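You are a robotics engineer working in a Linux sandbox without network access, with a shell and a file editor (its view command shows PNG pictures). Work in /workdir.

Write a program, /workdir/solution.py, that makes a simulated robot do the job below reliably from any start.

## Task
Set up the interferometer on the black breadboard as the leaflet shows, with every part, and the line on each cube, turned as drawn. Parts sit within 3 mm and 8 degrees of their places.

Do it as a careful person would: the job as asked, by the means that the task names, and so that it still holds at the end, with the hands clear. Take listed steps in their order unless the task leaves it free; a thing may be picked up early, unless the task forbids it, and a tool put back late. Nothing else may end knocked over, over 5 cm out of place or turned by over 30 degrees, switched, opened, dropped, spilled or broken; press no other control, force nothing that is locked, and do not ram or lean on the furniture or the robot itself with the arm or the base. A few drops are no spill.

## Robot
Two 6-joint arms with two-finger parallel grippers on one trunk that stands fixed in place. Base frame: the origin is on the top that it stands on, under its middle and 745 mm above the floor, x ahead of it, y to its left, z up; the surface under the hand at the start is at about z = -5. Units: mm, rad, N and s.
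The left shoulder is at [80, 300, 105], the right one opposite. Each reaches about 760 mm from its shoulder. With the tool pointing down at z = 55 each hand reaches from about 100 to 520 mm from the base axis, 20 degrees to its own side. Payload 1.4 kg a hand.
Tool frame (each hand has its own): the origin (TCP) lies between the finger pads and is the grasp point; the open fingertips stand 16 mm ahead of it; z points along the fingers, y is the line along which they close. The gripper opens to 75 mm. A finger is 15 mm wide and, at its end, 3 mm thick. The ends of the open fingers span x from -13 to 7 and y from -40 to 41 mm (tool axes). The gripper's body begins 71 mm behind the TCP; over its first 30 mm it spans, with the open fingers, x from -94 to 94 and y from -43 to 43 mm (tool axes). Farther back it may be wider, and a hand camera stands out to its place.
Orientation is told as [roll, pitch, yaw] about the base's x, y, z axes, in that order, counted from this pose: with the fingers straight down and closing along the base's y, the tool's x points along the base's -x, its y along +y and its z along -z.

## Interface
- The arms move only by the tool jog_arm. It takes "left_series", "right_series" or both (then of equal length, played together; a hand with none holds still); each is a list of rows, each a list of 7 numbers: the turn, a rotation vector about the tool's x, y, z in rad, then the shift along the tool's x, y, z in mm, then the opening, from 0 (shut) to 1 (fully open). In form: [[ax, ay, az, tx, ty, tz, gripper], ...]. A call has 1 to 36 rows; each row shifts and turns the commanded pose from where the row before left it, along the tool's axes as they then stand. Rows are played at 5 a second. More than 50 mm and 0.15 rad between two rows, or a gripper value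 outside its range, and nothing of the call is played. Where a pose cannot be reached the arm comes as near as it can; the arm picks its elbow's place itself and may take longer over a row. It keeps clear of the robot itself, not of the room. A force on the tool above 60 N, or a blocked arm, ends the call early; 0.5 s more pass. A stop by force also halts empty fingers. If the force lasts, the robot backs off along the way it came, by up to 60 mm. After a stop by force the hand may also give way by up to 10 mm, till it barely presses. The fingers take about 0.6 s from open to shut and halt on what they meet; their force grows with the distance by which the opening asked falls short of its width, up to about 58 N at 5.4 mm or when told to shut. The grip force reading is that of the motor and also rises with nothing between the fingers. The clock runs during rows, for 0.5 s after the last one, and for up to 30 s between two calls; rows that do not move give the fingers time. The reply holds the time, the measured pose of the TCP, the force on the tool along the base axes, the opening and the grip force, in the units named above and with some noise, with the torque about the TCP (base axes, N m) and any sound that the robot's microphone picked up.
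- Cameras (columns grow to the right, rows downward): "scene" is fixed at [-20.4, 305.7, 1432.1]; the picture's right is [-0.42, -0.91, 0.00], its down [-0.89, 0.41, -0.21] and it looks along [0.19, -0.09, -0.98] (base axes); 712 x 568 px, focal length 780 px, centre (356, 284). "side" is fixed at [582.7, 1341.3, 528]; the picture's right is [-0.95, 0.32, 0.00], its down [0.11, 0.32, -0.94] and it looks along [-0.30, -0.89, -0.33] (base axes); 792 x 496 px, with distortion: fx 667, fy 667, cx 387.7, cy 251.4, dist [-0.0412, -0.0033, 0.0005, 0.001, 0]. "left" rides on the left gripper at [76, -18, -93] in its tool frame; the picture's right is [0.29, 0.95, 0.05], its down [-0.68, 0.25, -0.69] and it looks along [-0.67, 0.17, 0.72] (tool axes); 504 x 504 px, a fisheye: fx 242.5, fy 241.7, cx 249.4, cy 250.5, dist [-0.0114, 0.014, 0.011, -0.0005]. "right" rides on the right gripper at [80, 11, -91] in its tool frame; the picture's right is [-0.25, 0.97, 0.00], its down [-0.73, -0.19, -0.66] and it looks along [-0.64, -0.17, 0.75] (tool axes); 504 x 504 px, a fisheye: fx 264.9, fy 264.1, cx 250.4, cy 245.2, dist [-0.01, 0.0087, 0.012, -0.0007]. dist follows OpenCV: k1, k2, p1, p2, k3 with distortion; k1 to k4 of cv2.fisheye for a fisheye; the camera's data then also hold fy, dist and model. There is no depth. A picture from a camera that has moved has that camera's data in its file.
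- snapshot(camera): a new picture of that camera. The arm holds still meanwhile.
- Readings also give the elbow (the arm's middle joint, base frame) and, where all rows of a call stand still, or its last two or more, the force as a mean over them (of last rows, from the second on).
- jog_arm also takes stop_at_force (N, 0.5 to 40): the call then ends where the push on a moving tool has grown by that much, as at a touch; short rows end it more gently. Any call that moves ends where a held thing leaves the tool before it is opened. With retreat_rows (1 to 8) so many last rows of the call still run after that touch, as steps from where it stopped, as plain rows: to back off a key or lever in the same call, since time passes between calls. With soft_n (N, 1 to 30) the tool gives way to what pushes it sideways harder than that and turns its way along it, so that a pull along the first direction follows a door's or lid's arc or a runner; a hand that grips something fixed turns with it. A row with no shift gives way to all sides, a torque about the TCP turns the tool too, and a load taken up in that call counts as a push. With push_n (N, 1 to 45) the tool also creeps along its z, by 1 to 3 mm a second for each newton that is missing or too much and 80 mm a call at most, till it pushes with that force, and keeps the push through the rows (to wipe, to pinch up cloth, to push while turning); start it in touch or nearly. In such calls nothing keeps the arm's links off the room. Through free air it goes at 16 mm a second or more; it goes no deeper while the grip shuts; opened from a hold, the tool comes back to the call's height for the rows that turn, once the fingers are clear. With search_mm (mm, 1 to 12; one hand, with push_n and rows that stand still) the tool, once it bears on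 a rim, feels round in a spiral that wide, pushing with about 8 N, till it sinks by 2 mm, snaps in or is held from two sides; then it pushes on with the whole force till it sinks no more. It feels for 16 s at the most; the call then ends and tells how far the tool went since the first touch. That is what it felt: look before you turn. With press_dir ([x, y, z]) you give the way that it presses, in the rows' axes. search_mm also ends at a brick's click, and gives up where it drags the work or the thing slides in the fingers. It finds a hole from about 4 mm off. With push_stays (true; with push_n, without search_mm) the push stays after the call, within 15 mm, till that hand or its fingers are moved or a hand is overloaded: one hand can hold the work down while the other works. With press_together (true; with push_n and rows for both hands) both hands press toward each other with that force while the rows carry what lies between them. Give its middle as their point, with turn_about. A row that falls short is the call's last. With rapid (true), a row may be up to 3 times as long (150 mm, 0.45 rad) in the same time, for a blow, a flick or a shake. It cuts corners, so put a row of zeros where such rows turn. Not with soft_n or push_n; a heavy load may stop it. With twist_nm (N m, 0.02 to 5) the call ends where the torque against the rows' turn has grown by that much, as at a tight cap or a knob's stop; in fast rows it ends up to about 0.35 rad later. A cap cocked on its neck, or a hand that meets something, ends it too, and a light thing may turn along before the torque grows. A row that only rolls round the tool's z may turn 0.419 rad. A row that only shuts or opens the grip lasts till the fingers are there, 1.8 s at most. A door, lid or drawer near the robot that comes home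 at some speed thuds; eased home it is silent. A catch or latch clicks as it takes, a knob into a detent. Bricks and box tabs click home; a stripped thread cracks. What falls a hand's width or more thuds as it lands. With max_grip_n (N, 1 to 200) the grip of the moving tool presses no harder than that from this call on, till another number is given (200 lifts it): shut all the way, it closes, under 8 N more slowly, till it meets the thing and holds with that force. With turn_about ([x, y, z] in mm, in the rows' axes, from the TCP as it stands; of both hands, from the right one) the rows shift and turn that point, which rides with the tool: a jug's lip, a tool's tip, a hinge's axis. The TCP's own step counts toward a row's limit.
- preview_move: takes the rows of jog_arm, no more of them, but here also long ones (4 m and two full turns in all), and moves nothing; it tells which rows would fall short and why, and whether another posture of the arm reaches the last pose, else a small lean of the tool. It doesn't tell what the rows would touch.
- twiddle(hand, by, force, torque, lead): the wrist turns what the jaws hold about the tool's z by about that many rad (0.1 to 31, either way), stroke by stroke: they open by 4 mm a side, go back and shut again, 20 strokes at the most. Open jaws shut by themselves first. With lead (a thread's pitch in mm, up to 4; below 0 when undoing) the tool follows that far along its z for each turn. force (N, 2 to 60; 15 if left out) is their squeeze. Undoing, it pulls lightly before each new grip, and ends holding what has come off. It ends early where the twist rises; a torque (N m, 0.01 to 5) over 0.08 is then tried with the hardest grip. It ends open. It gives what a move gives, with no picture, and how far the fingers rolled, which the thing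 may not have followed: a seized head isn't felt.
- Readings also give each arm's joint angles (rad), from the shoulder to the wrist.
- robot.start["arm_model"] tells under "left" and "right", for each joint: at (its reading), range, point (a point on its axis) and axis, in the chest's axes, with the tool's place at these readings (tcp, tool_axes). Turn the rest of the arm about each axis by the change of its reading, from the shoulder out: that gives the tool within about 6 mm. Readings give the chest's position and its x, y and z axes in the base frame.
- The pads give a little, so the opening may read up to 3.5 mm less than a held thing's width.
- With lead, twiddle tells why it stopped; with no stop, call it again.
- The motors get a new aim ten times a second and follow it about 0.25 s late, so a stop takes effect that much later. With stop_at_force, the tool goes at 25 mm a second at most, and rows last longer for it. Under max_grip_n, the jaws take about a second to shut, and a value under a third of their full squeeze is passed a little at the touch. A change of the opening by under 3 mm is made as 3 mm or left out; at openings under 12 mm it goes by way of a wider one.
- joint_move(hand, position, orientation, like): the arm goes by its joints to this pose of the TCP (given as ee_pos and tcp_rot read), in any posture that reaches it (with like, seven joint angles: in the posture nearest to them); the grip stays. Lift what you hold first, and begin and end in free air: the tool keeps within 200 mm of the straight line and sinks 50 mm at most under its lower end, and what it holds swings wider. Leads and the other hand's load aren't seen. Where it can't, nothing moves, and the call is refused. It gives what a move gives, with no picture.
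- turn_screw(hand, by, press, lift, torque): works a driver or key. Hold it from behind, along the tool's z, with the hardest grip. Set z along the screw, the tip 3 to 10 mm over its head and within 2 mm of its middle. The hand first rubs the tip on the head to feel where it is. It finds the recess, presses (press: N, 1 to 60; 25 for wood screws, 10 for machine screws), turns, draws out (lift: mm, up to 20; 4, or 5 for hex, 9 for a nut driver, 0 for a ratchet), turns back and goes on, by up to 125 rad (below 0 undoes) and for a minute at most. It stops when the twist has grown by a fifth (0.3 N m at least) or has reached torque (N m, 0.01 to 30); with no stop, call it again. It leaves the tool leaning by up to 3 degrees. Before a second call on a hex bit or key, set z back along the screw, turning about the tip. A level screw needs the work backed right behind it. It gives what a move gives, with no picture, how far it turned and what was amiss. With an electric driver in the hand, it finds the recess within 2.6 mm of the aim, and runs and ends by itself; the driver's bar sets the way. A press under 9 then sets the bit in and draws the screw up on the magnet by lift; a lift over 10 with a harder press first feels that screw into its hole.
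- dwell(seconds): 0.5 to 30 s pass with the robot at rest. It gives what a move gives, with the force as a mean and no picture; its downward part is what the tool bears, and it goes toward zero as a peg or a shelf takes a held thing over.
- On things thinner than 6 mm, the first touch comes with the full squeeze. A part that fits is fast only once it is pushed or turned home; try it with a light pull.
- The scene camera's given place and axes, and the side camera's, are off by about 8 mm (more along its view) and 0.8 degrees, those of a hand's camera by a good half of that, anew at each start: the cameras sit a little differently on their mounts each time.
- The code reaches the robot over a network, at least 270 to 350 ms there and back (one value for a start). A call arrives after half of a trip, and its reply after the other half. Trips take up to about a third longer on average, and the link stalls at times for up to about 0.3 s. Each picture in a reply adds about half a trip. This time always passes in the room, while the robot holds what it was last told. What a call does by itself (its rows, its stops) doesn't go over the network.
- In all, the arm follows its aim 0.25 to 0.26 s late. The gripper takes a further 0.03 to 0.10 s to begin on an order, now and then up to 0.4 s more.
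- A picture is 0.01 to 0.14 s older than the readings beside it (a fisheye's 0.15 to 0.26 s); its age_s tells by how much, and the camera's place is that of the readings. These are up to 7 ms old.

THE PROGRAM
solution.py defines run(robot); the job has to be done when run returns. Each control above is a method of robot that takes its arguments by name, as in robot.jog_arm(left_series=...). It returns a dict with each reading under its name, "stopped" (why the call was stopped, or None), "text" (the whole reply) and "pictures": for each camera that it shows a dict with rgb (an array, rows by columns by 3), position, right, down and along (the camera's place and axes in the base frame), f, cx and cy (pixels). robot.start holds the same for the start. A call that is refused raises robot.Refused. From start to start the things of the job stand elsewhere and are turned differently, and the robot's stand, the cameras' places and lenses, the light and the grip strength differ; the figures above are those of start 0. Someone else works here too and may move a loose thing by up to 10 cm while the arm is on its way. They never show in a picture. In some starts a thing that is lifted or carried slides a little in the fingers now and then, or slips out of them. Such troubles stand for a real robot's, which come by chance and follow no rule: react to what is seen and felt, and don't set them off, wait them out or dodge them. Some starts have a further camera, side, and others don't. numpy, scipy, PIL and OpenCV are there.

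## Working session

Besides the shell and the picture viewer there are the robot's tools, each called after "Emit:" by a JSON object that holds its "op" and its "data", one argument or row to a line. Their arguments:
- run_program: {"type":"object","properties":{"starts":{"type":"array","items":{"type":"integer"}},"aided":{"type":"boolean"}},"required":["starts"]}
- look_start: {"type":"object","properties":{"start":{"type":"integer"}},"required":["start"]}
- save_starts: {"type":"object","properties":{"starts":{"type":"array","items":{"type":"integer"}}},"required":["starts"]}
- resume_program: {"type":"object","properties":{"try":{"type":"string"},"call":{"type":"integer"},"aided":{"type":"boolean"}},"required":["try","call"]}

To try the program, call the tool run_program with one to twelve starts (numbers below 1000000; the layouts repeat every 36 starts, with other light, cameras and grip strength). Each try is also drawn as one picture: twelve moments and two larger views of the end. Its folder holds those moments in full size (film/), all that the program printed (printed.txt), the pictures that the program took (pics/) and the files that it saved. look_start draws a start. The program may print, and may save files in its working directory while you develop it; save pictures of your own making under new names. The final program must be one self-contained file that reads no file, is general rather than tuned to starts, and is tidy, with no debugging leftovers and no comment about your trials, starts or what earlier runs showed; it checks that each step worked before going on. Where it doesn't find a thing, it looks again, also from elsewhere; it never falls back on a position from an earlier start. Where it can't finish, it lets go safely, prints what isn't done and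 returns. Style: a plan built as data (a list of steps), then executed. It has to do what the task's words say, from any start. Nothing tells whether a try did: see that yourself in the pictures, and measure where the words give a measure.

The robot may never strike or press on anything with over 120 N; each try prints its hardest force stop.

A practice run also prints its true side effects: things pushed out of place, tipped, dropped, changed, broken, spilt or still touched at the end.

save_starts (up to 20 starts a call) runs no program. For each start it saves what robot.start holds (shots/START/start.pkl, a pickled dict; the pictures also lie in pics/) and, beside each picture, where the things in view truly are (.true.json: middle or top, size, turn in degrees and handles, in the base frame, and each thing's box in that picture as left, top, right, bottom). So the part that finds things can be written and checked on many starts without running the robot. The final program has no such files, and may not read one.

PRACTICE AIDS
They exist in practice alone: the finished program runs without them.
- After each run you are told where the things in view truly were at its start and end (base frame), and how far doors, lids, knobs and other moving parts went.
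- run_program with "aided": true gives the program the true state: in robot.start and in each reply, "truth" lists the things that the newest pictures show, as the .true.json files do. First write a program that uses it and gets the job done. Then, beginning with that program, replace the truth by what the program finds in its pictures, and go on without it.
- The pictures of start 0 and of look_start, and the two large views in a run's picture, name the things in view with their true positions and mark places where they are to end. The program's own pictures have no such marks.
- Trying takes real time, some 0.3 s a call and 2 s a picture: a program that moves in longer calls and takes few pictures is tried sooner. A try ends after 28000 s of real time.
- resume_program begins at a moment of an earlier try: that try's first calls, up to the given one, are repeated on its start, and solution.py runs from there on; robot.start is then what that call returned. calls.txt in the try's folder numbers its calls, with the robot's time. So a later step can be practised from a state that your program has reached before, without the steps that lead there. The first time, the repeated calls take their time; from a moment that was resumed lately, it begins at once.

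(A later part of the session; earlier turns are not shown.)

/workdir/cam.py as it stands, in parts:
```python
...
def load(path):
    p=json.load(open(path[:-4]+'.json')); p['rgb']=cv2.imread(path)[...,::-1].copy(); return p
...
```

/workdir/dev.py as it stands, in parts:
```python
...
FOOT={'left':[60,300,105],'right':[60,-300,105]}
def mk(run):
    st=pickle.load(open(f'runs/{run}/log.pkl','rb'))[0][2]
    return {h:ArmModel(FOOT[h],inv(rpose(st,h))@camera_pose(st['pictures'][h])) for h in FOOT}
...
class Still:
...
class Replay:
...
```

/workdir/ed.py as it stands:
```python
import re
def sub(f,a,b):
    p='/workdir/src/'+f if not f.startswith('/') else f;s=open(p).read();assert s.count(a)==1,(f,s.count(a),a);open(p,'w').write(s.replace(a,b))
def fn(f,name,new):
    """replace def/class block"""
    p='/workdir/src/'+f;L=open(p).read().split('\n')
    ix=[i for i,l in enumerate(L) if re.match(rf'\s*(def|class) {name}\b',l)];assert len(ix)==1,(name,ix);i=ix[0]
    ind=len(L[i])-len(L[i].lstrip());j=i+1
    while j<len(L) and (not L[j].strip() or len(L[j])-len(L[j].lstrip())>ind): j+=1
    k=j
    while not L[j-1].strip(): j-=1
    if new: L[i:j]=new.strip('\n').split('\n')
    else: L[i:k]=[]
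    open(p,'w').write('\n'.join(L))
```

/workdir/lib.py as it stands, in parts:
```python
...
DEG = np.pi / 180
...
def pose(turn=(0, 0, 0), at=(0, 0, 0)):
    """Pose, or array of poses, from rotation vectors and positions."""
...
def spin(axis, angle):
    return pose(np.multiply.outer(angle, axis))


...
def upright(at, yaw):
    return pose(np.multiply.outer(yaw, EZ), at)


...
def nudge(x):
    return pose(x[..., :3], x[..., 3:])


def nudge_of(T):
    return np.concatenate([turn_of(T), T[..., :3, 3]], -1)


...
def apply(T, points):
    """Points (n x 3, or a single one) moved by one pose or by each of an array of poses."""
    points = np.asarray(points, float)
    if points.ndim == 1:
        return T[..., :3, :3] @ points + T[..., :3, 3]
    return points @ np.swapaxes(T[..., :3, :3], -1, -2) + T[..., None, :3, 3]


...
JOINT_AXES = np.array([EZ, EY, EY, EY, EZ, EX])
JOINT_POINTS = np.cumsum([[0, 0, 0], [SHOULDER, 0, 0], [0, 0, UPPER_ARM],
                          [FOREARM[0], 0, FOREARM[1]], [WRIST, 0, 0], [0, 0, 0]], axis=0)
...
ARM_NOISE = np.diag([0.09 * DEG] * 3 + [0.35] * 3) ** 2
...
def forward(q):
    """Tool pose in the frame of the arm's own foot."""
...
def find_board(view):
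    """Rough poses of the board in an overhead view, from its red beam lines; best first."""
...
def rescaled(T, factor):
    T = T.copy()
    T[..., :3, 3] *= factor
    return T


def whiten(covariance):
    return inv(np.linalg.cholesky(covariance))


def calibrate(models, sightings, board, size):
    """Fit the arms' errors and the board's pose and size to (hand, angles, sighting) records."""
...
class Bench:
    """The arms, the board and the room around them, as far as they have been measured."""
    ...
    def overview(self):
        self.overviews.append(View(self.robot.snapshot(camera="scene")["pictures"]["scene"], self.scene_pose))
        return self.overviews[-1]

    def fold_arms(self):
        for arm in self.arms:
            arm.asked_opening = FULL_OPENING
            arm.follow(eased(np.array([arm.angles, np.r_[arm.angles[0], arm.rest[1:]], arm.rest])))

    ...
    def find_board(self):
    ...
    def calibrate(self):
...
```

Emit:
{"op": "run_program", "data": {
  "starts": [0,2,3,4,5,6,7,8,14,27,30,32],
  "aided": true
}}

```text
start 0: the program ran to its end; ended at 139 s after 62 calls; force stops 0; side effects: none; picture: runs/009_start0/film.png
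truly, at the start (base frame, mm): diode laser middle [268.0, 536.0, 36.0], turned 94.0 degrees; expander lens middle [470.0, 130.0, 37.0], turned -161.0 degrees; cube platform middle [497.0, -151.0, 26.0], turned 132.0 degrees; cube platform middle [284.0, -136.0, 26.0], turned -161.0 degrees; steering mirror middle [167.0, 180.0, 37.0], turned 60.0 degrees; steering mirror middle [306.0, -189.0, 37.0], turned -80.0 degrees; phase plate holder middle [492.0, 46.0, 25.0], turned -45.0 degrees; fringe screen middle [388.0, 422.0, 44.0], turned 23.0 degrees; beam trap middle [453.0, 194.0, 36.0], turned 28.0 degrees; beam splitter cube middle [487.0, -21.0, 7.0], turned 43.0 degrees; beam splitter cube middle [78.0, -156.0, 7.0], turned -151.0 degrees; phase plate middle [474.0, 304.0, 22.0], turned -128.0 degrees; objective cell middle [400.0, -350.0, 4.0], turned -133.0 degrees; phase plate stand middle [474.0, 304.0, 3.0], turned 52.0 degrees; target cell middle [313.0, -263.0, 4.0], turned -77.0 degrees; post stand middle [388.0, 422.0, 9.0], turned -83.0 degrees
truly, at the end (base frame, mm): diode laser middle [268.0, 536.0, 36.0], turned 94.0 degrees; expander lens middle [470.0, 130.0, 37.0], turned -161.0 degrees; cube platform middle [497.0, -151.0, 26.0], turned 132.0 degrees; cube platform middle [284.0, -136.0, 26.0], turned -161.0 degrees; steering mirror middle [167.0, 180.0, 37.0], turned 60.0 degrees; steering mirror middle [306.0, -189.0, 37.0], turned -80.0 degrees; phase plate holder middle [492.0, 46.0, 25.0], turned -45.0 degrees; fringe screen middle [388.0, 422.0, 44.0], turned 23.0 degrees; beam trap middle [453.0, 194.0, 36.0], turned 28.0 degrees; beam splitter cube middle [487.0, -21.0, 7.0], turned 43.0 degrees; beam splitter cube middle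 [78.0, -156.0, 7.0], turned -151.0 degrees; phase plate middle [474.0, 304.0, 22.0], turned -128.0 degrees; cage rod middle [197.0, -411.0, 61.0], turned -113.0 degrees; cage rod middle [236.0, -428.0, 61.0], turned -113.0 degrees; cage plate middle [182.0, -708.0, 1.0], turned -91.0 degrees; cage base middle [245.0, -594.0, 7.0], turned -84.0 degrees
2.06421156
28 28 0.9583693562194012 0.7768459697886545
8.259135582
[0.1, -0.5, -0.0, 1.3, -0.4, -0.1, 0.4, -0.7, 0.8, 0.7, -3.3, -0.2, -0.2, -0.0, 0.3, 0.2, 0.7, 2.2, -5.0]
[0.1, -0.9, 0.0, -1.3, 0.4, 0.4, 0.9, -0.5, -0.1, -0.6, 0.8, -0.1, -0.0, -0.1, 0.3, 0.3, -2.0, -1.6, -8.1]
#!/bin/bas

start 2: the program ran to its end; ended at 156 s after 63 calls; force stops 0; side effects: none; picture: runs/009_start2/film.png
truly, at the start (base frame, mm): diode laser middle [303.0, 365.0, 30.0], turned -5.0 degrees; expander lens middle [134.0, -418.0, 32.0], turned -156.0 degrees; cube platform middle [466.0, -313.0, 20.0], turned 110.0 degrees; cube platform middle [495.0, -399.0, 20.0], turned 84.0 degrees; steering mirror middle [441.0, 30.0, 32.0], turned -106.0 degrees; steering mirror middle [177.0, -175.0, 32.0], turned -96.0 degrees; phase plate holder middle [102.0, 157.0, 19.0], turned 174.0 degrees; fringe screen middle [361.0, 176.0, 38.0], turned -133.0 degrees; beam trap middle [187.0, -5.0, 30.0], turned -164.0 degrees; beam splitter cube middle [369.0, -342.0, 3.0], turned -134.0 degrees; beam splitter cube middle [131.0, -97.0, 3.0], turned 56.0 degrees; phase plate middle [373.0, -233.0, 17.0], turned 88.0 degrees; phase plate stand middle [373.0, -233.0, -2.0], turned -94.0 degrees; post stand middle [361.0, 176.0, 4.0], turned -95.0 degrees; post stand middle [230.0, -255.0, 4.0], turned -115.0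 degrees; objective cell middle [424.0, -472.0, 0.0], turned -137.0 degrees
truly, at the end (base frame, mm): diode laser middle [303.0, 365.0, 30.0], turned -5.0 degrees; expander lens middle [134.0, -418.0, 32.0], turned -156.0 degrees; cube platform middle [466.0, -313.0, 20.0], turned 110.0 degrees; cube platform middle [495.0, -399.0, 20.0], turned 84.0 degrees; steering mirror middle [441.0, 30.0, 32.0], turned -106.0 degrees; steering mirror middle [177.0, -175.0, 32.0], turned -96.0 degrees; phase plate holder middle [102.0, 157.0, 19.0], turned 174.0 degrees; fringe screen middle [361.0, 176.0, 38.0], turned -133.0 degrees; beam trap middle [187.0, -5.0, 30.0], turned -164.0 degrees; beam splitter cube middle [369.0, -342.0, 3.0], turned -134.0 degrees; beam splitter cube middle [131.0, -97.0, 3.0], turned 56.0 degrees; phase plate middle [373.0, -233.0, 17.0], turned 88.0 degrees; cage rod middle [276.0, -616.0, 57.0], turned -92.0 degrees; lamp puck middle [214.0, -572.0, 6.0], turned -112.0 degrees; cage rod middle [320.0, -618.0, 57.0], turned -92.0 degrees; cage rod middle [364.0, -620.0, 57.0], turned -92.0 degrees
1.9983186519999998
28 28 0.9393569241773618 0.9360750728924833
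8.194198521999999
[0.1, -1.1, -0.0, 1.0, -0.5, -0.1, 1.0, -0.5, 1.7, 0.1, -1.1, 0.1, -0.2, 0.4, 0.1, 0.1, 0.2, -4.3, -3.9]
[-0.3, -0.8, -0.0, -1.0, 0.5, -0.3, 0.3, 0.2, 1.2, 0.8, -1.8, -0.2, -0.2, -0.1, 0.2, 0.2, -1.2, 0.6, 4.2]
#!/bin/bas

start 3: the program ran to its end; ended at 142 s after 63 calls; force stops 0; side effects: none; picture: runs/009_start3/film.png
truly, at the start (base frame, mm): diode laser middle [419.0, -4.0, 41.0], turned 111.0 degrees; expander lens middle [181.0, -510.0, 42.0], turned 35.0 degrees; cube platform middle [269.0, -483.0, 29.0], turned -146.0 degrees; cube platform middle [165.0, -52.0, 29.0], turned -162.0 degrees; steering mirror middle [480.0, -403.0, 42.0], turned -129.0 degrees; steering mirror middle [412.0, -147.0, 42.0], turned 120.0 degrees; phase plate holder middle [70.0, -68.0, 28.0], turned -158.0 degrees; fringe screen middle [308.0, 92.0, 50.0], turned -3.0 degrees; beam trap middle [383.0, 218.0, 40.0], turned 22.0 degrees; beam splitter cube middle [472.0, -323.0, 9.0], turned 15.0 degrees; beam splitter cube middle [342.0, -506.0, 9.0], turned -142.0 degrees; phase plate middle [452.0, -207.0, 25.0], turned -140.0 degrees; phase plate stand middle [452.0, -207.0, 4.0], turned 40.0 degrees; post stand middle [319.0, -414.0, 22.0], turned -87.0 degrees; post stand middle [309.0, 92.0, 11.0], turned -78.0 degrees; leaflet middle [635.0, -155.0, 132.0], turned -87.0 degrees
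truly, at the end (base frame, mm): diode laser middle [419.0, -4.0, 41.0], turned 111.0 degrees; expander lens middle [181.0, -510.0, 42.0], turned 35.0 degrees; cube platform middle [269.0, -483.0, 29.0], turned -146.0 degrees; cube platform middle [165.0, -52.0, 29.0], turned -162.0 degrees; steering mirror middle [480.0, -403.0, 42.0], turned -129.0 degrees; steering mirror middle [412.0, -147.0, 42.0], turned 120.0 degrees; phase plate holder middle [70.0, -68.0, 28.0], turned -158.0 degrees; fringe screen middle [308.0, 92.0, 50.0], turned -3.0 degrees; beam trap middle [383.0, 218.0, 40.0], turned 22.0 degrees; beam splitter cube middle [472.0, -323.0, 9.0], turned 15.0 degrees; beam splitter cube middle [342.0, -506.0, 9.0], turned -142.0 degrees; phase plate middle [452.0, -207.0, 25.0], turned -140.0 degrees; lamp puck middle [216.0, -689.0, 12.0], turned -118.0 degrees; cage rod middle [327.0, -786.0, 68.0], turned -89.0 degrees; post stand middle [319.0, -414.0, 22.0], turned -87.0 degrees
1.9416696079999998
28 28 1.0586118320798852 1.189146809373036
8.131791299
[0.0, -1.0, 0.0, 1.2, 1.4, 0.3, 0.8, 0.1, -0.2, -2.2, -0.2, -0.0, 0.0, -0.8, 0.1, 0.1, -3.3, -3.8, -7.2]
[-0.2, -0.5, -0.0, -1.3, -1.4, 0.3, 0.1, -0.4, 1.4, -2.5, 1.7, -0.4, -0.5, -0.6, -0.2, -0.0, -4.3, -1.4, 6.6]
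#!/bin/bas

start 4: the program ran to its end; ended at 148 s after 63 calls; force stops 0; side effects: none; picture: runs/009_start4/film.png
truly, at the start (base frame, mm): diode laser middle [455.0, -151.0, 35.0], turned 58.0 degrees; expander lens middle [363.0, -264.0, 37.0], turned 62.0 degrees; cube platform middle [500.0, 348.0, 24.0], turned 125.0 degrees; cube platform middle [450.0, 247.0, 24.0], turned 53.0 degrees; steering mirror middle [216.0, 47.0, 37.0], turned -119.0 degrees; steering mirror middle [493.0, 463.0, 37.0], turned -100.0 degrees; phase plate holder middle [437.0, 59.0, 23.0], turned 145.0 degrees; fringe screen middle [275.0, 416.0, 44.0], turned -135.0 degrees; beam trap middle [572.0, -243.0, 35.0], turned -150.0 degrees; beam splitter cube middle [366.0, -163.0, 5.0], turned 158.0 degrees; beam splitter cube middle [162.0, -150.0, 5.0], turned -83.0 degrees; phase plate middle [514.0, 190.0, 21.0], turned -55.0 degrees; objective cell middle [426.0, -267.0, 2.0], turned -132.0 degrees; cage rod middle [400.0, -409.0, 55.0], turned -100.0 degrees; cage rod middle [359.0, -402.0, 55.0], turned -100.0 degrees; cage rod middle [441.0, -416.0, 55.0], turned -100.0 degrees
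truly, at the end (base frame, mm): diode laser middle [455.0, -151.0, 35.0], turned 58.0 degrees; expander lens middle [363.0, -264.0, 37.0], turned 62.0 degrees; cube platform middle [500.0, 348.0, 24.0], turned 125.0 degrees; cube platform middle [450.0, 247.0, 24.0], turned 53.0 degrees; steering mirror middle [216.0, 47.0, 37.0], turned -119.0 degrees; steering mirror middle [493.0, 463.0, 37.0], turned -100.0 degrees; phase plate holder middle [437.0, 59.0, 23.0], turned 145.0 degrees; fringe screen middle [275.0, 416.0, 44.0], turned -135.0 degrees; beam trap middle [572.0, -243.0, 35.0], turned -150.0 degrees; beam splitter cube middle [366.0, -163.0, 5.0], turned 158.0 degrees; beam splitter cube middle [162.0, -150.0, 5.0], turned -83.0 degrees; phase plate middle [514.0, 190.0, 21.0], turned -55.0 degrees; cage plate middle [180.0, -686.0, -2.0], turned -133.0 degrees; cage base middle [239.0, -555.0, 4.0], turned -99.0 degrees; cage rod middle [317.0, -393.0, 55.0], turned -100.0 degrees; post stand middle [275.0, 416.0, 7.0], turned -94.0 degrees
1.907156681
28 28 1.0122874647151 0.8793781711594196
8.179960574999999
[-0.0, -0.6, -0.1, 3.7, -0.5, -1.1, 0.3, -0.6, 1.8, -0.5, -2.7, -0.2, -0.2, -0.7, 0.3, 0.3, -2.1, -3.5, -4.1]
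[0.1, -0.6, 0.1, -1.2, 0.5, -1.5, 1.1, -0.6, 5.0, 0.9, 0.2, -0.2, -0.0, 0.0, -0.0, 0.0, -0.5, -2.5, 11.2]
#!/bin/bas

start 5: the program ran to its end; ended at 141 s after 62 calls; force stops 0; side effects: none; picture: runs/009_start5/film.png
truly, at the start (base frame, mm): diode laser middle [505.0, 30.0, 39.0], turned 46.0 degrees; expander lens middle [97.0, -131.0, 40.0], turned -55.0 degrees; cube platform middle [493.0, 358.0, 28.0], turned -67.0 degrees; cube platform middle [484.0, -380.0, 28.0], turned -73.0 degrees; steering mirror middle [332.0, 262.0, 40.0], turned 150.0 degrees; steering mirror middle [228.0, -396.0, 40.0], turned 120.0 degrees; phase plate holder middle [148.0, 135.0, 27.0], turned 8.0 degrees; fringe screen middle [379.0, 191.0, 46.0], turned 48.0 degrees; beam trap middle [94.0, 115.0, 38.0], turned 26.0 degrees; beam splitter cube middle [191.0, -143.0, 11.0], turned -175.0 degrees; beam splitter cube middle [478.0, -120.0, 11.0], turned 141.0 degrees; phase plate middle [537.0, -290.0, 25.0], turned 79.0 degrees; post stand middle [330.0, -285.0, 12.0], turned -129.0 degrees; post stand middle [379.0, 191.0, 12.0], turned -97.0 degrees; phase plate stand middle [537.0, -290.0, 7.0], turned -101.0 degrees; target cell middle [330.0, -488.0, 8.0], turned -82.0 degrees
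truly, at the end (base frame, mm): diode laser middle [505.0, 30.0, 39.0], turned 46.0 degrees; expander lens middle [97.0, -131.0, 40.0], turned -55.0 degrees; cube platform middle [493.0, 358.0, 28.0], turned -67.0 degrees; cube platform middle [484.0, -380.0, 28.0], turned -73.0 degrees; steering mirror middle [332.0, 262.0, 40.0], turned 150.0 degrees; steering mirror middle [228.0, -396.0, 40.0], turned 120.0 degrees; phase plate holder middle [148.0, 135.0, 27.0], turned 8.0 degrees; fringe screen middle [379.0, 191.0, 46.0], turned 48.0 degrees; beam trap middle [94.0, 115.0, 38.0], turned 26.0 degrees; beam splitter cube middle [191.0, -143.0, 11.0], turned -175.0 degrees; beam splitter cube middle [478.0, -120.0, 11.0], turned 141.0 degrees; phase plate middle [537.0, -290.0, 25.0], turned 79.0 degrees; cage rod middle [262.0, -615.0, 65.0], turned -116.0 degrees; lamp puck middle [195.0, -559.0, 14.0], turned -37.0 degrees; cage rod middle [301.0, -634.0, 65.0], turned -116.0 degrees; cage rod middle [340.0, -653.0, 65.0], turned -116.0 degrees
2.034247152
28 28 0.925944106101589 1.09809338128744
8.194824443
[0.1, -0.7, -0.0, 1.1, -0.3, -0.5, 0.7, -0.4, -1.4, 1.3, -0.8, 0.0, -0.1, 0.1, 0.2, 0.1, 2.2, -1.9, 8.1]
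[-0.6, -1.5, 0.0, -1.1, 0.3, -0.2, 1.0, 0.1, -1.6, 0.6, -0.1, -0.3, -0.4, 0.3, 0.1, 0.0, 1.7, -1.6, -6.1]
#!/bin/bas

start 6: the program ran to its end; ended at 140 s after 63 calls; force stops 0; side effects: none; picture: runs/009_start6/film.png
truly, at the start (base frame, mm): diode laser middle [207.0, 20.0, 35.0], turned 30.0 degrees; expander lens middle [169.0, 347.0, 36.0], turned 43.0 degrees; cube platform middle [477.0, 114.0, 24.0], turned 167.0 degrees; cube platform middle [474.0, -17.0, 24.0], turned 24.0 degrees; steering mirror middle [584.0, 410.0, 36.0], turned 78.0 degrees; steering mirror middle [150.0, 116.0, 36.0], turned -104.0 degrees; phase plate holder middle [355.0, 567.0, 23.0], turned -55.0 degrees; fringe screen middle [403.0, 447.0, 43.0], turned 153.0 degrees; beam trap middle [421.0, 383.0, 34.0], turned 100.0 degrees; beam splitter cube middle [522.0, -116.0, 6.0], turned -11.0 degrees; beam splitter cube middle [140.0, -116.0, 6.0], turned 44.0 degrees; phase plate middle [291.0, -174.0, 21.0], turned 69.0 degrees; objective cell middle [415.0, -303.0, 3.0], turned -40.0 degrees; target cell middle [312.0, -332.0, 3.0], turned -85.0 degrees; cage rod middle [331.0, -428.0, 60.0], turned -103.0 degrees; cage rod middle [288.0, -417.0, 60.0], turned -103.0 degrees
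truly, at the end (base frame, mm): diode laser middle [207.0, 20.0, 35.0], turned 30.0 degrees; expander lens middle [169.0, 347.0, 36.0], turned 43.0 degrees; cube platform middle [477.0, 114.0, 24.0], turned 167.0 degrees; cube platform middle [474.0, -17.0, 24.0], turned 24.0 degrees; steering mirror middle [584.0, 410.0, 36.0], turned 78.0 degrees; steering mirror middle [150.0, 116.0, 36.0], turned -104.0 degrees; phase plate holder middle [355.0, 567.0, 23.0], turned -55.0 degrees; fringe screen middle [403.0, 447.0, 43.0], turned 153.0 degrees; beam trap middle [421.0, 383.0, 34.0], turned 100.0 degrees; beam splitter cube middle [522.0, -116.0, 6.0], turned -11.0 degrees; beam splitter cube middle [140.0, -116.0, 6.0], turned 44.0 degrees; phase plate middle [291.0, -174.0, 21.0], turned 69.0 degrees; cage plate middle [171.0, -681.0, 0.0], turned -91.0 degrees; cage rod middle [204.0, -397.0, 60.0], turned -103.0 degrees; cage rod middle [246.0, -407.0, 60.0], turned -103.0 degrees; cage rod middle [288.0, -417.0, 60.0], turned -103.0 degrees
1.765995807
28 28 0.9514154271323028 0.7959639527543726
8.000839244000002
[0.1, -0.9, -0.0, 1.6, -0.8, -0.1, 0.5, 0.1, -0.2, 0.4, 0.7, -0.3, -0.2, -0.1, 0.1, 0.1, -0.2, -3.6, -8.3]
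[-0.1, -1.1, 0.0, -1.6, 0.8, -0.8, 1.1, 0.3, -0.4, 2.4, 1.7, -0.1, -0.1, -0.6, -0.1, 0.0, -6.2, 1.3, -2.9]
#!/bin/bas

start 7: the program ran to its end; ended at 142 s after 63 calls; force stops 0; side effects: none; picture: runs/009_start7/film.png
truly, at the start (base frame, mm): diode laser middle [105.0, 60.0, 38.0], turned -110.0 degrees; expander lens middle [377.0, 42.0, 39.0], turned -158.0 degrees; cube platform middle [559.0, 419.0, 27.0], turned 102.0 degrees; cube platform middle [286.0, -121.0, 27.0], turned 159.0 degrees; steering mirror middle [428.0, 441.0, 39.0], turned -23.0 degrees; steering mirror middle [32.0, 442.0, 39.0], turned -28.0 degrees; phase plate holder middle [147.0, -139.0, 26.0], turned -11.0 degrees; fringe screen middle [325.0, 508.0, 46.0], turned -68.0 degrees; beam trap middle [523.0, 503.0, 38.0], turned 0.0 degrees; beam splitter cube middle [142.0, 21.0, 9.0], turned -136.0 degrees; beam splitter cube middle [136.0, 119.0, 9.0], turned 147.0 degrees; phase plate middle [386.0, -103.0, 24.0], turned 79.0 degrees; cage rod middle [268.0, -332.0, 62.0], turned -127.0 degrees; cage rod middle [303.0, -358.0, 62.0], turned -127.0 degrees; cage rod middle [338.0, -384.0, 62.0], turned -127.0 degrees; target cell middle [332.0, -259.0, 6.0], turned -111.0 degrees
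truly, at the end (base frame, mm): diode laser middle [105.0, 60.0, 38.0], turned -110.0 degrees; expander lens middle [377.0, 42.0, 39.0], turned -158.0 degrees; cube platform middle [559.0, 419.0, 27.0], turned 102.0 degrees; cube platform middle [286.0, -121.0, 27.0], turned 159.0 degrees; steering mirror middle [428.0, 441.0, 39.0], turned -23.0 degrees; steering mirror middle [32.0, 442.0, 39.0], turned -28.0 degrees; phase plate holder middle [147.0, -139.0, 26.0], turned -11.0 degrees; fringe screen middle [325.0, 508.0, 46.0], turned -68.0 degrees; beam trap middle [523.0, 503.0, 38.0], turned 0.0 degrees; beam splitter cube middle [142.0, 21.0, 9.0], turned -136.0 degrees; beam splitter cube middle [136.0, 119.0, 9.0], turned 147.0 degrees; phase plate middle [386.0, -103.0, 24.0], turned 79.0 degrees; cage plate middle [174.0, -640.0, 3.0], turned -85.0 degrees; cage plate middle [277.0, -646.0, 3.0], turned -95.0 degrees; cage base middle [290.0, -494.0, 8.0], turned -40.0 degrees; cage rod middle [268.0, -332.0, 62.0], turned -127.0 degrees
1.8725599959999997
28 26 0.9720815074395885 0.8211431533916203
8.051537543
[-0.2, -1.0, -0.1, -0.4, -0.6, -1.5, 0.5, -0.4, -1.5, 1.7, -0.9, -0.4, -0.1, 0.2, 0.2, 0.2, 0.0, 4.0, 5.2]
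[0.1, -1.2, 0.1, 0.4, 0.6, -0.4, 1.0, 0.3, -0.1, -2.0, 0.9, -0.1, -0.1, -0.3, 0.2, 0.1, 0.4, -3.5, -10.8]
#!/bin/bas

start 8: the program ran to its end; ended at 144 s after 62 calls; force stops 0; side effects: none; picture: runs/009_start8/film.png
truly, at the start (base frame, mm): diode laser middle [423.0, -372.0, 36.0], turned -69.0 degrees; expander lens middle [440.0, 8.0, 37.0], turned -179.0 degrees; cube platform middle [257.0, 389.0, 25.0], turned -140.0 degrees; cube platform middle [402.0, 119.0, 25.0], turned 117.0 degrees; steering mirror middle [262.0, -292.0, 37.0], turned 160.0 degrees; steering mirror middle [286.0, -237.0, 37.0], turned 9.0 degrees; phase plate holder middle [491.0, 351.0, 24.0], turned -167.0 degrees; fringe screen middle [334.0, 272.0, 44.0], turned -40.0 degrees; beam trap middle [431.0, 238.0, 21.0], turned 87.0 degrees; beam splitter cube middle [407.0, -256.0, 7.0], turned 136.0 degrees; beam splitter cube middle [25.0, -103.0, 7.0], turned -53.0 degrees; phase plate middle [360.0, -315.0, 21.0], turned 92.0 degrees; phase plate stand middle [360.0, -315.0, 2.0], turned -88.0 degrees; post stand middle [334.0, 272.0, 8.0], turned -86.0 degrees; post stand middle [404.0, -184.0, 8.0], turned -82.0 degrees; objective cell middle [454.0, -485.0, 3.0], turned -84.0 degrees
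truly, at the end (base frame, mm): diode laser middle [423.0, -372.0, 36.0], turned -69.0 degrees; expander lens middle [440.0, 8.0, 37.0], turned -179.0 degrees; cube platform middle [257.0, 389.0, 25.0], turned -140.0 degrees; cube platform middle [402.0, 119.0, 25.0], turned 117.0 degrees; steering mirror middle [262.0, -292.0, 37.0], turned 160.0 degrees; steering mirror middle [286.0, -237.0, 37.0], turned 9.0 degrees; phase plate holder middle [491.0, 351.0, 24.0], turned -167.0 degrees; fringe screen middle [334.0, 272.0, 44.0], turned -40.0 degrees; beam trap middle [431.0, 238.0, 21.0], turned 87.0 degrees; beam splitter cube middle [407.0, -256.0, 7.0], turned 136.0 degrees; beam splitter cube middle [25.0, -103.0, 7.0], turned -53.0 degrees; phase plate middle [360.0, -315.0, 21.0], turned 92.0 degrees; cage rod middle [274.0, -574.0, 62.0], turned -74.0 degrees; lamp puck middle [209.0, -476.0, 10.0], turned -48.0 degrees; cage rod middle [316.0, -562.0, 62.0], turned -74.0 degrees; cage rod middle [359.0, -549.0, 62.0], turned -74.0 degrees
1.8397740409999999
28 28 0.9750347848702764 0.9769958600639225
8.016075437
[0.2, -0.9, -0.0, 1.1, 0.1, -1.1, 1.0, -1.1, 0.3, 0.1, 1.5, -0.1, -0.3, -0.3, 0.4, 0.2, 4.0, 1.8, -1.3]
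[-0.0, -1.7, 0.0, -1.1, -0.1, -0.8, 1.5, -0.2, 2.4, -0.0, -0.3, -0.0, -0.2, -0.1, 0.1, 0.0, 0.1, 2.0, -6.4]
#!/bin/bas

start 14: the program ran to its end; ended at 78 s after 33 calls; force stops 0; side effects: none; picture: runs/009_start14/film.png
truly, at the start (base frame, mm): diode laser middle [400.0, 319.0, 39.0], turned 1.0 degrees; expander lens middle [91.0, 102.0, 41.0], turned -15.0 degrees; cube platform middle [127.0, 449.0, 28.0], turned -81.0 degrees; cube platform middle [341.0, 69.0, 28.0], turned -24.0 degrees; steering mirror middle [101.0, 522.0, 41.0], turned 91.0 degrees; steering mirror middle [1.0, 410.0, 41.0], turned 180.0 degrees; phase plate holder middle [398.0, 599.0, 27.0], turned 105.0 degrees; fringe screen middle [316.0, 754.0, 48.0], turned 50.0 degrees; beam trap middle [136.0, 582.0, 39.0], turned 6.0 degrees; beam splitter cube middle [473.0, 170.0, 8.0], turned -35.0 degrees; beam splitter cube middle [415.0, 44.0, 8.0], turned -120.0 degrees; phase plate middle [374.0, 139.0, 24.0], turned 83.0 degrees; cage rod middle [404.0, -213.0, 68.0], turned -140.0 degrees; cage rod middle [373.0, -176.0, 68.0], turned -140.0 degrees; cage rod middle [342.0, -140.0, 68.0], turned -140.0 degrees; post stand middle [295.0, 201.0, 10.0], turned -67.0 degrees
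truly, at the end (base frame, mm): diode laser middle [400.0, 319.0, 39.0], turned 1.0 degrees; expander lens middle [91.0, 102.0, 41.0], turned -15.0 degrees; cube platform middle [127.0, 449.0, 28.0], turned -81.0 degrees; cube platform middle [341.0, 69.0, 28.0], turned -24.0 degrees; steering mirror middle [101.0, 522.0, 41.0], turned 91.0 degrees; steering mirror middle [1.0, 410.0, 41.0], turned 180.0 degrees; phase plate holder middle [398.0, 599.0, 27.0], turned 105.0 degrees; fringe screen middle [316.0, 754.0, 48.0], turned 50.0 degrees; beam trap middle [136.0, 582.0, 39.0], turned 6.0 degrees; beam splitter cube middle [473.0, 170.0, 8.0], turned -35.0 degrees; beam splitter cube middle [415.0, 44.0, 8.0], turned -120.0 degrees; phase plate middle [374.0, 139.0, 24.0], turned 83.0 degrees; cage plate middle [228.0, -427.0, 1.0], turned -85.0 degrees; cage plate middle [305.0, -401.0, 1.0], turned -56.0 degrees; post stand middle [316.0, 754.0, 10.0], turned -104.0 degrees
1.877231353
14 13 1.0448289891403457 1.1532041065425658
5.237946746
[-0.1, -0.8, -0.0, 0.0, -0.0, 0.7, 0.3, -0.6, 0.1, -1.4, 0.1, -0.8, -0.3, -0.1, 0.4, 0.3, 0.4, 2.1, 3.0]
[0.0, 0.0, 0.0, 0.0, 0.0, 0.0, 0.0, 0.0, 0.0, 0.0, 0.0, 0.0, 0.0, 0.0, 0.0, 0.0, 0.0, 0.0, 0.0]
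#!/bin/bas

start 27: the program ran to its end; ended at 81 s after 33 calls; force stops 0; side effects: none; picture: runs/009_start27/film.png
truly, at the start (base frame, mm): diode laser middle [338.0, 196.0, 34.0], turned -83.0 degrees; expander lens middle [432.0, 481.0, 35.0], turned 76.0 degrees; cube platform middle [42.0, 691.0, 23.0], turned -3.0 degrees; cube platform middle [280.0, 309.0, 23.0], turned 140.0 degrees; steering mirror middle [471.0, 556.0, 35.0], turned -68.0 degrees; steering mirror middle [383.0, 100.0, 35.0], turned 11.0 degrees; phase plate holder middle [70.0, 640.0, 22.0], turned 163.0 degrees; fringe screen middle [365.0, 737.0, 42.0], turned -54.0 degrees; beam trap middle [318.0, 882.0, 34.0], turned 151.0 degrees; beam splitter cube middle [146.0, 209.0, 5.0], turned 54.0 degrees; beam splitter cube middle [220.0, 98.0, 5.0], turned -92.0 degrees; phase plate middle [421.0, 349.0, 20.0], turned -74.0 degrees; post stand middle [382.0, 273.0, 7.0], turned -91.0 degrees; phase plate stand middle [421.0, 349.0, 1.0], turned 106.0 degrees; head plate middle [434.0, -366.0, 2.0], turned -77.0 degrees; cage plate middle [324.0, -336.0, -1.0], turned -107.0 degrees
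truly, at the end (base frame, mm): diode laser middle [338.0, 196.0, 34.0], turned -83.0 degrees; expander lens middle [432.0, 481.0, 35.0], turned 76.0 degrees; cube platform middle [42.0, 691.0, 23.0], turned -3.0 degrees; cube platform middle [280.0, 309.0, 23.0], turned 140.0 degrees; steering mirror middle [471.0, 556.0, 35.0], turned -68.0 degrees; steering mirror middle [383.0, 100.0, 35.0], turned 11.0 degrees; phase plate holder middle [70.0, 640.0, 22.0], turned 163.0 degrees; fringe screen middle [365.0, 737.0, 42.0], turned -54.0 degrees; beam trap middle [318.0, 882.0, 34.0], turned 151.0 degrees; beam splitter cube middle [146.0, 209.0, 5.0], turned 54.0 degrees; beam splitter cube middle [220.0, 98.0, 5.0], turned -92.0 degrees; phase plate middle [421.0, 349.0, 20.0], turned -74.0 degrees; cage plate middle [171.0, -377.0, -1.0], turned -68.0 degrees
1.9167347679999998
14 14 0.9535566834704873 1.453620787750845
5.2730793039999995
[-0.1, -0.5, 0.0, -0.0, -0.0, 0.1, 0.3, -0.5, 5.1, -0.9, 2.6, -0.1, -0.4, 0.1, -0.1, 0.0, -0.3, 4.0, 6.3]
[0.0, 0.0, 0.0, 0.0, 0.0, 0.0, 0.0, 0.0, 0.0, 0.0, 0.0, 0.0, 0.0, 0.0, 0.0, 0.0, 0.0, 0.0, 0.0]
#!/bin/bas

start 30: the program ran to its end; ended at 144 s after 63 calls; force stops 0; side effects: none; picture: runs/009_start30/film.png
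truly, at the start (base frame, mm): diode laser middle [445.0, -22.0, 31.0], turned 3.0 degrees; expander lens middle [609.0, -411.0, 33.0], turned 82.0 degrees; cube platform middle [221.0, 194.0, 21.0], turned -23.0 degrees; cube platform middle [519.0, -264.0, 21.0], turned 2.0 degrees; steering mirror middle [510.0, -28.0, 33.0], turned 124.0 degrees; steering mirror middle [236.0, -467.0, 33.0], turned -159.0 degrees; phase plate holder middle [144.0, -453.0, 20.0], turned -69.0 degrees; fringe screen middle [266.0, 71.0, 39.0], turned 53.0 degrees; beam trap middle [428.0, 197.0, 31.0], turned -59.0 degrees; beam splitter cube middle [557.0, -205.0, 4.0], turned 107.0 degrees; beam splitter cube middle [242.0, -226.0, 4.0], turned 59.0 degrees; phase plate middle [340.0, -522.0, 18.0], turned 107.0 degrees; post stand middle [394.0, -399.0, 5.0], turned -82.0 degrees; phase plate stand middle [340.0, -522.0, -1.0], turned -73.0 degrees; post stand middle [266.0, 71.0, 5.0], turned -93.0 degrees; leaflet middle [678.0, -118.0, 117.0], turned -82.0 degrees
truly, at the end (base frame, mm): diode laser middle [445.0, -22.0, 31.0], turned 3.0 degrees; expander lens middle [609.0, -411.0, 33.0], turned 82.0 degrees; cube platform middle [221.0, 194.0, 21.0], turned -23.0 degrees; cube platform middle [519.0, -264.0, 21.0], turned 2.0 degrees; steering mirror middle [510.0, -28.0, 33.0], turned 124.0 degrees; steering mirror middle [236.0, -467.0, 33.0], turned -159.0 degrees; phase plate holder middle [144.0, -453.0, 20.0], turned -69.0 degrees; fringe screen middle [266.0, 71.0, 39.0], turned 53.0 degrees; beam trap middle [428.0, 197.0, 31.0], turned -59.0 degrees; beam splitter cube middle [557.0, -205.0, 4.0], turned 107.0 degrees; beam splitter cube middle [242.0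, -226.0, 4.0], turned 59.0 degrees; phase plate middle [340.0, -522.0, 18.0], turned 107.0 degrees; lamp puck middle [304.0, -632.0, 6.0], turned -115.0 degrees; cage rod middle [302.0, -777.0, 61.0], turned -59.0 degrees; cage rod middle [341.0, -754.0, 61.0], turned -59.0 degrees; phase plate stand middle [340.0, -522.0, -1.0], turned -73.0 degrees
1.794320097
28 28 0.9310869390882744 0.9041211701708887
8.140486912
[0.1, -0.8, 0.0, -0.0, 0.0, 0.6, 0.9, -0.2, 2.3, 0.9, 1.6, 0.0, -0.1, 0.2, 0.3, 0.3, -1.9, -1.2, 2.9]
[0.0, -0.7, -0.0, 0.0, -0.0, 1.2, 0.4, 0.1, -0.3, -1.1, 2.0, -0.1, -0.2, -0.1, -0.2, -0.0, -1.6, -0.2, -3.5]
#!/bin/bas

start 32: the program ran to its end; ended at 140 s after 62 calls; force stops 0; side effects: none; picture: runs/009_start32/film.png
truly, at the start (base frame, mm): diode laser middle [474.0, 201.0, 32.0], turned -33.0 degrees; cube platform middle [399.0, -201.0, 22.0], turned 129.0 degrees; cube platform middle [335.0, -40.0, 22.0], turned 37.0 degrees; steering mirror middle [281.0, -158.0, 34.0], turned -159.0 degrees; steering mirror middle [134.0, -24.0, 34.0], turned -169.0 degrees; phase plate holder middle [528.0, 298.0, 21.0], turned -113.0 degrees; fringe screen middle [406.0, 389.0, 41.0], turned 81.0 degrees; beam trap middle [475.0, 255.0, 32.0], turned -83.0 degrees; beam splitter cube middle [474.0, -148.0, 4.0], turned 103.0 degrees; beam splitter cube middle [482.0, 42.0, 4.0], turned 9.0 degrees; phase plate middle [666.0, 460.0, 19.0], turned -12.0 degrees; objective cell middle [418.0, -307.0, 1.0], turned -146.0 degrees; target cell middle [329.0, -296.0, 1.0], turned -117.0 degrees; cage rod middle [367.0, -415.0, 65.0], turned -93.0 degrees; cage rod middle [415.0, -418.0, 65.0], turned -93.0 degrees; post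 stand middle [406.0, 389.0, 5.0], turned -95.0 degrees
truly, at the end (base frame, mm): diode laser middle [474.0, 201.0, 32.0], turned -33.0 degrees; expander lens middle [131.0, 384.0, 34.0], turned 81.0 degrees; cube platform middle [399.0, -201.0, 22.0], turned 129.0 degrees; cube platform middle [335.0, -40.0, 22.0], turned 37.0 degrees; steering mirror middle [281.0, -158.0, 34.0], turned -159.0 degrees; steering mirror middle [134.0, -24.0, 34.0], turned -169.0 degrees; phase plate holder middle [528.0, 298.0, 21.0], turned -113.0 degrees; fringe screen middle [406.0, 389.0, 41.0], turned 81.0 degrees; beam trap middle [475.0, 255.0, 32.0], turned -83.0 degrees; beam splitter cube middle [474.0, -148.0, 4.0], turned 103.0 degrees; beam splitter cube middle [482.0, 42.0, 4.0], turned 9.0 degrees; phase plate middle [666.0, 460.0, 19.0], turned -12.0 degrees; cage plate middle [187.0, -722.0, -2.0], turned -92.0 degrees; cage rod middle [270.0, -409.0, 65.0], turned -93.0 degrees; cage base middle [290.0, -581.0, 5.0], turned -75.0 degrees; cage rod middle [318.0, -412.0, 65.0], turned -93.0 degrees
1.9327909659999998
28 28 0.9588585821024947 0.8461553319801794
8.180558358999999
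[0.2, -1.0, -0.0, 3.0, -0.5, -0.6, 0.6, -0.4, -1.7, 0.2, -2.4, -0.2, -0.2, -0.4, 0.1, -0.0, 4.2, -2.5, -1.8]
[-0.1, -0.3, 0.0, -1.4, 0.5, -0.9, 0.3, -0.6, -0.4, 0.8, 4.0, -0.0, -0.1, -0.2, 0.2, 0.2, 0.9, -1.6, 2.0]
#!/bin/bas
```

```bash
cd /workdir
cat > t14.py <<'E'
from dev import *
from multiprocessing import Pool
def f(st):
    R=Replay(f'009_start{st}');b=Bench(R);b.fold_arms();b.find_board();b.calibrate();b.overview()
    b.robot=None
    for a in b.arms: a.robot=None
    for v in b.overviews+b.closeups:
        for k in ('balanced','tensor','edges','paints','bare_table'): v.__dict__.pop(k,None)
    T={}
    for n,k,r in R.log:
        for t in r.get('truth',[]): T[t['name'],tuple(t['centre'])]=t
    b.truth=list(T.values())
    pickle.dump(b,open(f'b/{st}.pkl','wb'));return st,(b.sightings,b.board,b.size)
import os;os.makedirs('b',exist_ok=True)
pickle.dump(dict(Pool(2).map(f,[0,2,3,4,5,6,7,8,14,27,30,32])),open('b/sg.pkl','wb'))
E
export OMP_NUM_THREADS=1; python3 t14.py; cat > t15.py <<'E'
from dev import *
import sys
SG=pickle.load(open('b/sg.pkl','rb'))
def frames(q):
    T=np.eye(4);o=[]
    for i,(a,p) in enumerate(zip(JOINT_AXES,JOINT_POINTS)):
        s=spin(a,q[...,i]);s[...,:3,3]=p-s[...,:3,:3]@p;T=T@s;o.append(T)
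    return o
MASS=[(1,1.4,(20,0,130)),(2,1.0,(140,0,318)),(3,.45,(320,0,350)),(4,.4,(375,0,324)),(5,.75,(450,0,310))]
def torq(q):
    F=frames(q);t=np.zeros(q.shape)
    for l,m,c in MASS:
        C=apply(F[l],c)
        for j in range(1,l+1): t[:,j]+=np.sum(np.cross(C-apply(F[j],JOINT_POINTS[j]),[0,0,-9.81*m])*(F[j][:,:3,:3]@JOINT_AXES[j]),1)/1e3
    return t
def fit(st,sh,tilt=1.2,foot=.7,same=False,sagsd=0.,show=False):
    S,B,s=SG[st];H=sorted({h for h,_,_ in S});M=mk(f'009_start{st}')
    D={h:[np.array(c) for c in zip(*[(q,e.camera,whiten(e.spread+ARM_NOISE)) for g,q,e in S if g==h])] for h in H};TQ={h:torq(D[h][0]) for h in H}
    sp=np.r_[[tilt*DEG]*2,[foot]*3,np.array([1.5,.9,.9,2,2,3])*DEG,sagsd,[.35*DEG]*3,[4]*3];n=len(sp)
    def mis(x):
        BB=B@upright(x[:3]*30,x[3]*3*DEG);ss=s+x[4]*.05;o=[]
        for i,h in enumerate(H):
            e=x[5+i*n:5+(i+1)*n]*sp;q,C,W=D[h]
            tl=x[5:7]*sp[:2] if same else e[:2]
            T=pose([*tl,0],FOOT[h]+e[2:5])@forward(q+e[5:11]+TQ[h]*sh*DEG*(1+e[11]))@M[h].given_mount@nudge(e[12:18])
            o.append(np.einsum('nij,nj->ni',W,nudge_of(inv(BB@rescaled(C,ss))@T)))
        return np.r_[np.vstack(o).ravel(),x]
    x=np.zeros(5+n*len(H))
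    for it in range(3):
        r=mis(x);J=np.array([(mis(x+1e-5*d)-r)/1e-5 for d in np.eye(len(x))]).T;x=x-np.linalg.lstsq(J,r,None)[0]
    r=mis(x);G=[]
    for j in range(1,6): sh=sh+1e-3*np.eye(6)[j];G.append((mis(x)-r)/1e-3);sh=sh-1e-3*np.eye(6)[j]
    G=np.array(G).T;G=G-J@np.linalg.lstsq(J,G,None)[0]
    if show:
        for i,h in enumerate(H): print(st,h[0],(x[5+i*n:5+(i+1)*n]*sp/np.where(sp<.1,DEG,1)).round(1))
    return r,G,len(x)
def run(sh,**k):
    o=[fit(st,sh,**k) for st in SG];r=np.concatenate([a[0] for a in o]);G=np.vstack([a[1] for a in o])
    d=-np.linalg.lstsq(G,r,None)[0];print(k,sh,'cost',round(r@r),'->',round(norm(r+G@d)**2),sh[1:]+d,np.sqrt(np.diag(inv(G.T@G))),[round(a[0]@a[0]) for a in o])
    print(np.vstack([a[0][:-a[2]].reshape(-1,6) for a in o]).std(0))
    return sh+np.r_[0,d]
if __name__=='__main__':
    sh=run(np.zeros(6));run(sh,sagsd=.3,show=True);run(sh,tilt=.01);run(sh,foot=3)
E
python3 t15.py
```

```text
28 28 1.0586118320798852 1.189146809373036
28 28 1.0122874647151 0.8793781711594196
28 28 0.925944106101589 1.09809338128744
28 28 0.9514154271323028 0.7959639527543726
14 13 1.0448289891403457 1.1532041065425658
14 14 0.9535566834704873 1.453620787750845
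28 28 0.9583693562194012 0.7768459697886545
28 28 0.9393569241773618 0.9360750728924833
28 26 0.9720815074395885 0.8211431533916203
28 28 0.9750347848702764 0.9769958600639225
28 28 0.9310869390882744 0.9041211701708887
28 28 0.9588585821024947 0.8461553319801794
{} [0. 0. 0. 0. 0. 0.] cost 4137 -> 2821 [0.05 0.12 0.05 0.38 0.77] [0.   0.01 0.02 0.02 0.11] [177, 262, 353, 240, 375, 256, 320, 262, 209, 1141, 287, 255]
[1.43 1.5  1.29 1.21 1.33 1.87]
0 l [-0.  -0.6  0.   0.8  0.1 -0.   0.2 -1.3  0.8  0.7 -3.3 -0.1  0.   0.3  0.2  0.7  2.1 -4.8]
0 r [ 0.1 -0.8 -0.  -0.8 -0.1  0.4  0.4 -1.2  0.1 -0.6  0.8 -0.1 -0.1  0.3  0.3 -2.  -1.6 -8.1]
2 l [-0.1 -1.1 -0.   0.1 -0.7 -0.   0.5 -0.8  1.8  0.2 -1.1 -0.1  0.4  0.1  0.1  0.2 -4.  -4.4]
2 r [-0.2 -0.8  0.  -0.1  0.7 -0.2  0.  -0.2  1.3  0.7 -1.8 -0.2 -0.1  0.2  0.2 -1.3  0.5  4.2]
3 l [-0.1 -1.   0.   0.3  0.4  0.2  0.1 -0.5 -0.  -2.2 -0.2  0.  -0.8  0.1  0.1 -3.5 -3.6 -7.3]
3 r [-0.  -0.8 -0.  -0.3 -0.4  0.3 -0.1 -1.   1.3 -2.5  1.6  0.1 -0.5 -0.2 -0.  -4.2 -1.6  7.1]
4 l [-0.1 -0.7 -0.1  1.6  0.4 -1.  -0.  -1.1  1.8 -0.6 -2.7 -0.1 -0.7  0.3  0.3 -2.1 -3.6 -3.9]
4 r [ 0.2 -0.5  0.1 -1.6 -0.4 -1.5  0.3 -1.4  5.3  0.9  0.2 -0.   0.   0.   0.  -0.5 -2.4 11. ]
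5 l [-0.2 -0.7 -0.   0.2 -0.4 -0.6  0.  -1.  -1.3  1.4 -0.8  0.2  0.1  0.2  0.1  2.  -2.1  8.3]
5 r [-0.1 -1.8  0.  -0.2  0.4 -0.2  0.8 -0.5 -1.6  0.4 -0.2  0.1  0.3  0.1 -0.   2.  -2.2 -5.5]
6 l [-0.1 -1.1 -0.   0.9 -0.3 -0.1  0.1 -0.6 -0.2  0.5  0.7  0.2 -0.1  0.1  0.1 -0.3 -3.7 -8.2]
6 r [ 0.  -1.2  0.  -0.9  0.3 -0.7  0.5 -0.5 -0.2  2.4  1.7  0.1 -0.6 -0.1  0.  -6.3  1.1 -2.6]
7 l [-0.3 -1.1 -0.  -0.7 -0.1 -1.5  0.3 -1.3 -1.6  1.7 -1.   0.5  0.2  0.3  0.3 -0.1  3.5  5.2]
7 r [  0.1  -1.2   0.    0.7   0.1  -0.3   0.5  -0.2   0.1  -2.    0.9  -0.2  -0.3   0.2   0.1   0.4  -3.7 -10.8]
8 l [-0.1 -1.  -0.   0.3  0.4 -1.2  0.7 -1.4  0.3  0.1  1.5 -0.  -0.3  0.4  0.3  4.   1.7 -1.1]
8 r [ 0.1 -1.7  0.  -0.3 -0.4 -0.8  1.1 -0.5  2.5 -0.1 -0.3 -0.3 -0.1  0.   0.   0.2  2.1 -6.5]
14 l [ 0.1 -1.  -0.   0.   0.   0.2 -0.  -0.7 -0.6 -1.5  0.   0.3 -0.   0.4  0.4  0.2  1.4  3.8]
27 l [-0.  -0.6 -0.   0.  -0.   0.   0.3 -1.2  4.9 -0.7  2.4 -0.1  0.2 -0.1 -0.  -0.5  4.5  4.8]
30 l [ 0.  -0.8  0.  -0.9 -0.3  0.6  0.4 -0.7  2.4  0.9  1.7 -0.1  0.2  0.3  0.3 -1.9 -1.3  2.8]
30 r [ 0.1 -0.8 -0.   0.9  0.3  1.2 -0.  -0.4 -0.3 -1.2  2.   0.  -0.1 -0.1 -0.  -1.6 -0.2 -3.2]
32 l [ 0.  -1.2 -0.   1.6 -0.1 -0.5  0.2 -1.1 -1.6  0.3 -2.4  0.2 -0.4  0.1 -0.   3.9 -2.8 -1.6]
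32 r [-0.1 -0.3  0.  -1.6  0.1 -0.8 -0.1 -1.  -0.2  0.7  3.9 -0.3 -0.2  0.2  0.2  1.  -1.6  1.9]
{'sagsd': 0.3, 'show': True} [0.   0.05 0.12 0.05 0.38 0.77] cost 2771 -> 2769 [0.06 0.13 0.05 0.38 0.76] [0.   0.01 0.02 0.03 0.12] [105, 178, 199, 148, 186, 134, 194, 145, 101, 1074, 146, 158]
[0.99 1.   0.86 1.   1.24 1.74]
{'tilt': 0.01} [0.   0.05 0.12 0.05 0.38 0.77] cost 9249 -> 8035 [ 0.05  0.19 -0.03 -0.13  0.04] [0.   0.01 0.02 0.02 0.11] [352, 749, 673, 379, 1084, 780, 867, 1502, 449, 1239, 564, 612]
[2.34 2.32 2.5  1.92 1.7  2.27]
{'foot': 3} [0.   0.05 0.12 0.05 0.38 0.77] cost 2770 -> 2769 [0.05 0.13 0.05 0.38 0.78] [0.   0.01 0.02 0.02 0.11] [104, 179, 198, 136, 190, 130, 206, 152, 107, 1075, 142, 152]
[1.   1.04 0.87 1.   1.25 1.74]
```

```bash
cd /workdir && export OMP_NUM_THREADS=1; python3 - <<'E'
from t15 import *
sh=np.array([0,.05,.12,.05,.38,.77])
r,G,n=fit(27,sh);print(np.c_[r[:-n].reshape(-1,6),[e.holes for _,_,e in SG[27][0]]].round(1))
del SG[27]
sh=run(sh);run(sh,sagsd=.3)
E
```

```text
[[  1.4   1.8  -3.3  -1.3   3.3  -5.6  61. ]
 [ -0.5  -1.9  -0.4  -0.3   5.1   0.3  31. ]
 [ -0.3  -2.    0.7  -0.3  -0.4  -2.8  57. ]
 [ -1.4  -0.5   0.1  -1.3   2.1   5.3  53. ]
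 [ -2.6  -1.    0.4  -4.8   4.5  -1.9  69. ]
 [  2.6   1.4   1.    1.7   2.1  -0.9  48. ]
 [  2.6   2.    2.5   1.7 -11.3   1.7  60. ]
 [ -1.2  -0.6   0.1   2.   -0.7  -2.   74. ]
 [  3.8  -0.7  -1.4  -1.6   4.5   0.2  51. ]
 [  1.2   1.5   0.7  -4.3   0.4  -1.6  67. ]
 [  0.5   1.7   0.5  -0.9  -0.2  -7.4  73. ]
 [ -0.7   1.1   0.3   0.1   0.2   0.5  21. ]
 [  2.7   0.2   1.8   5.4  -6.   -6.   70. ]
 [ -3.7  -2.3  -1.6   1.3   0.8  20.7  65. ]]
{} [0.   0.05 0.12 0.05 0.38 0.77] cost 1757 -> 1746 [0.06 0.12 0.06 0.38 0.8 ] [0.   0.01 0.02 0.02 0.11] [106, 177, 205, 148, 198, 141, 211, 150, 111, 146, 164]
[0.93 1.02 0.84 0.89 0.87 1.05]
{'sagsd': 0.3} [0.   0.06 0.12 0.06 0.38 0.8 ] cost 1695 -> 1693 [0.06 0.12 0.06 0.38 0.79] [0.   0.01 0.02 0.03 0.12] [105, 178, 199, 148, 186, 134, 195, 145, 102, 147, 158]
[0.9  0.97 0.83 0.86 0.87 1.05]
```

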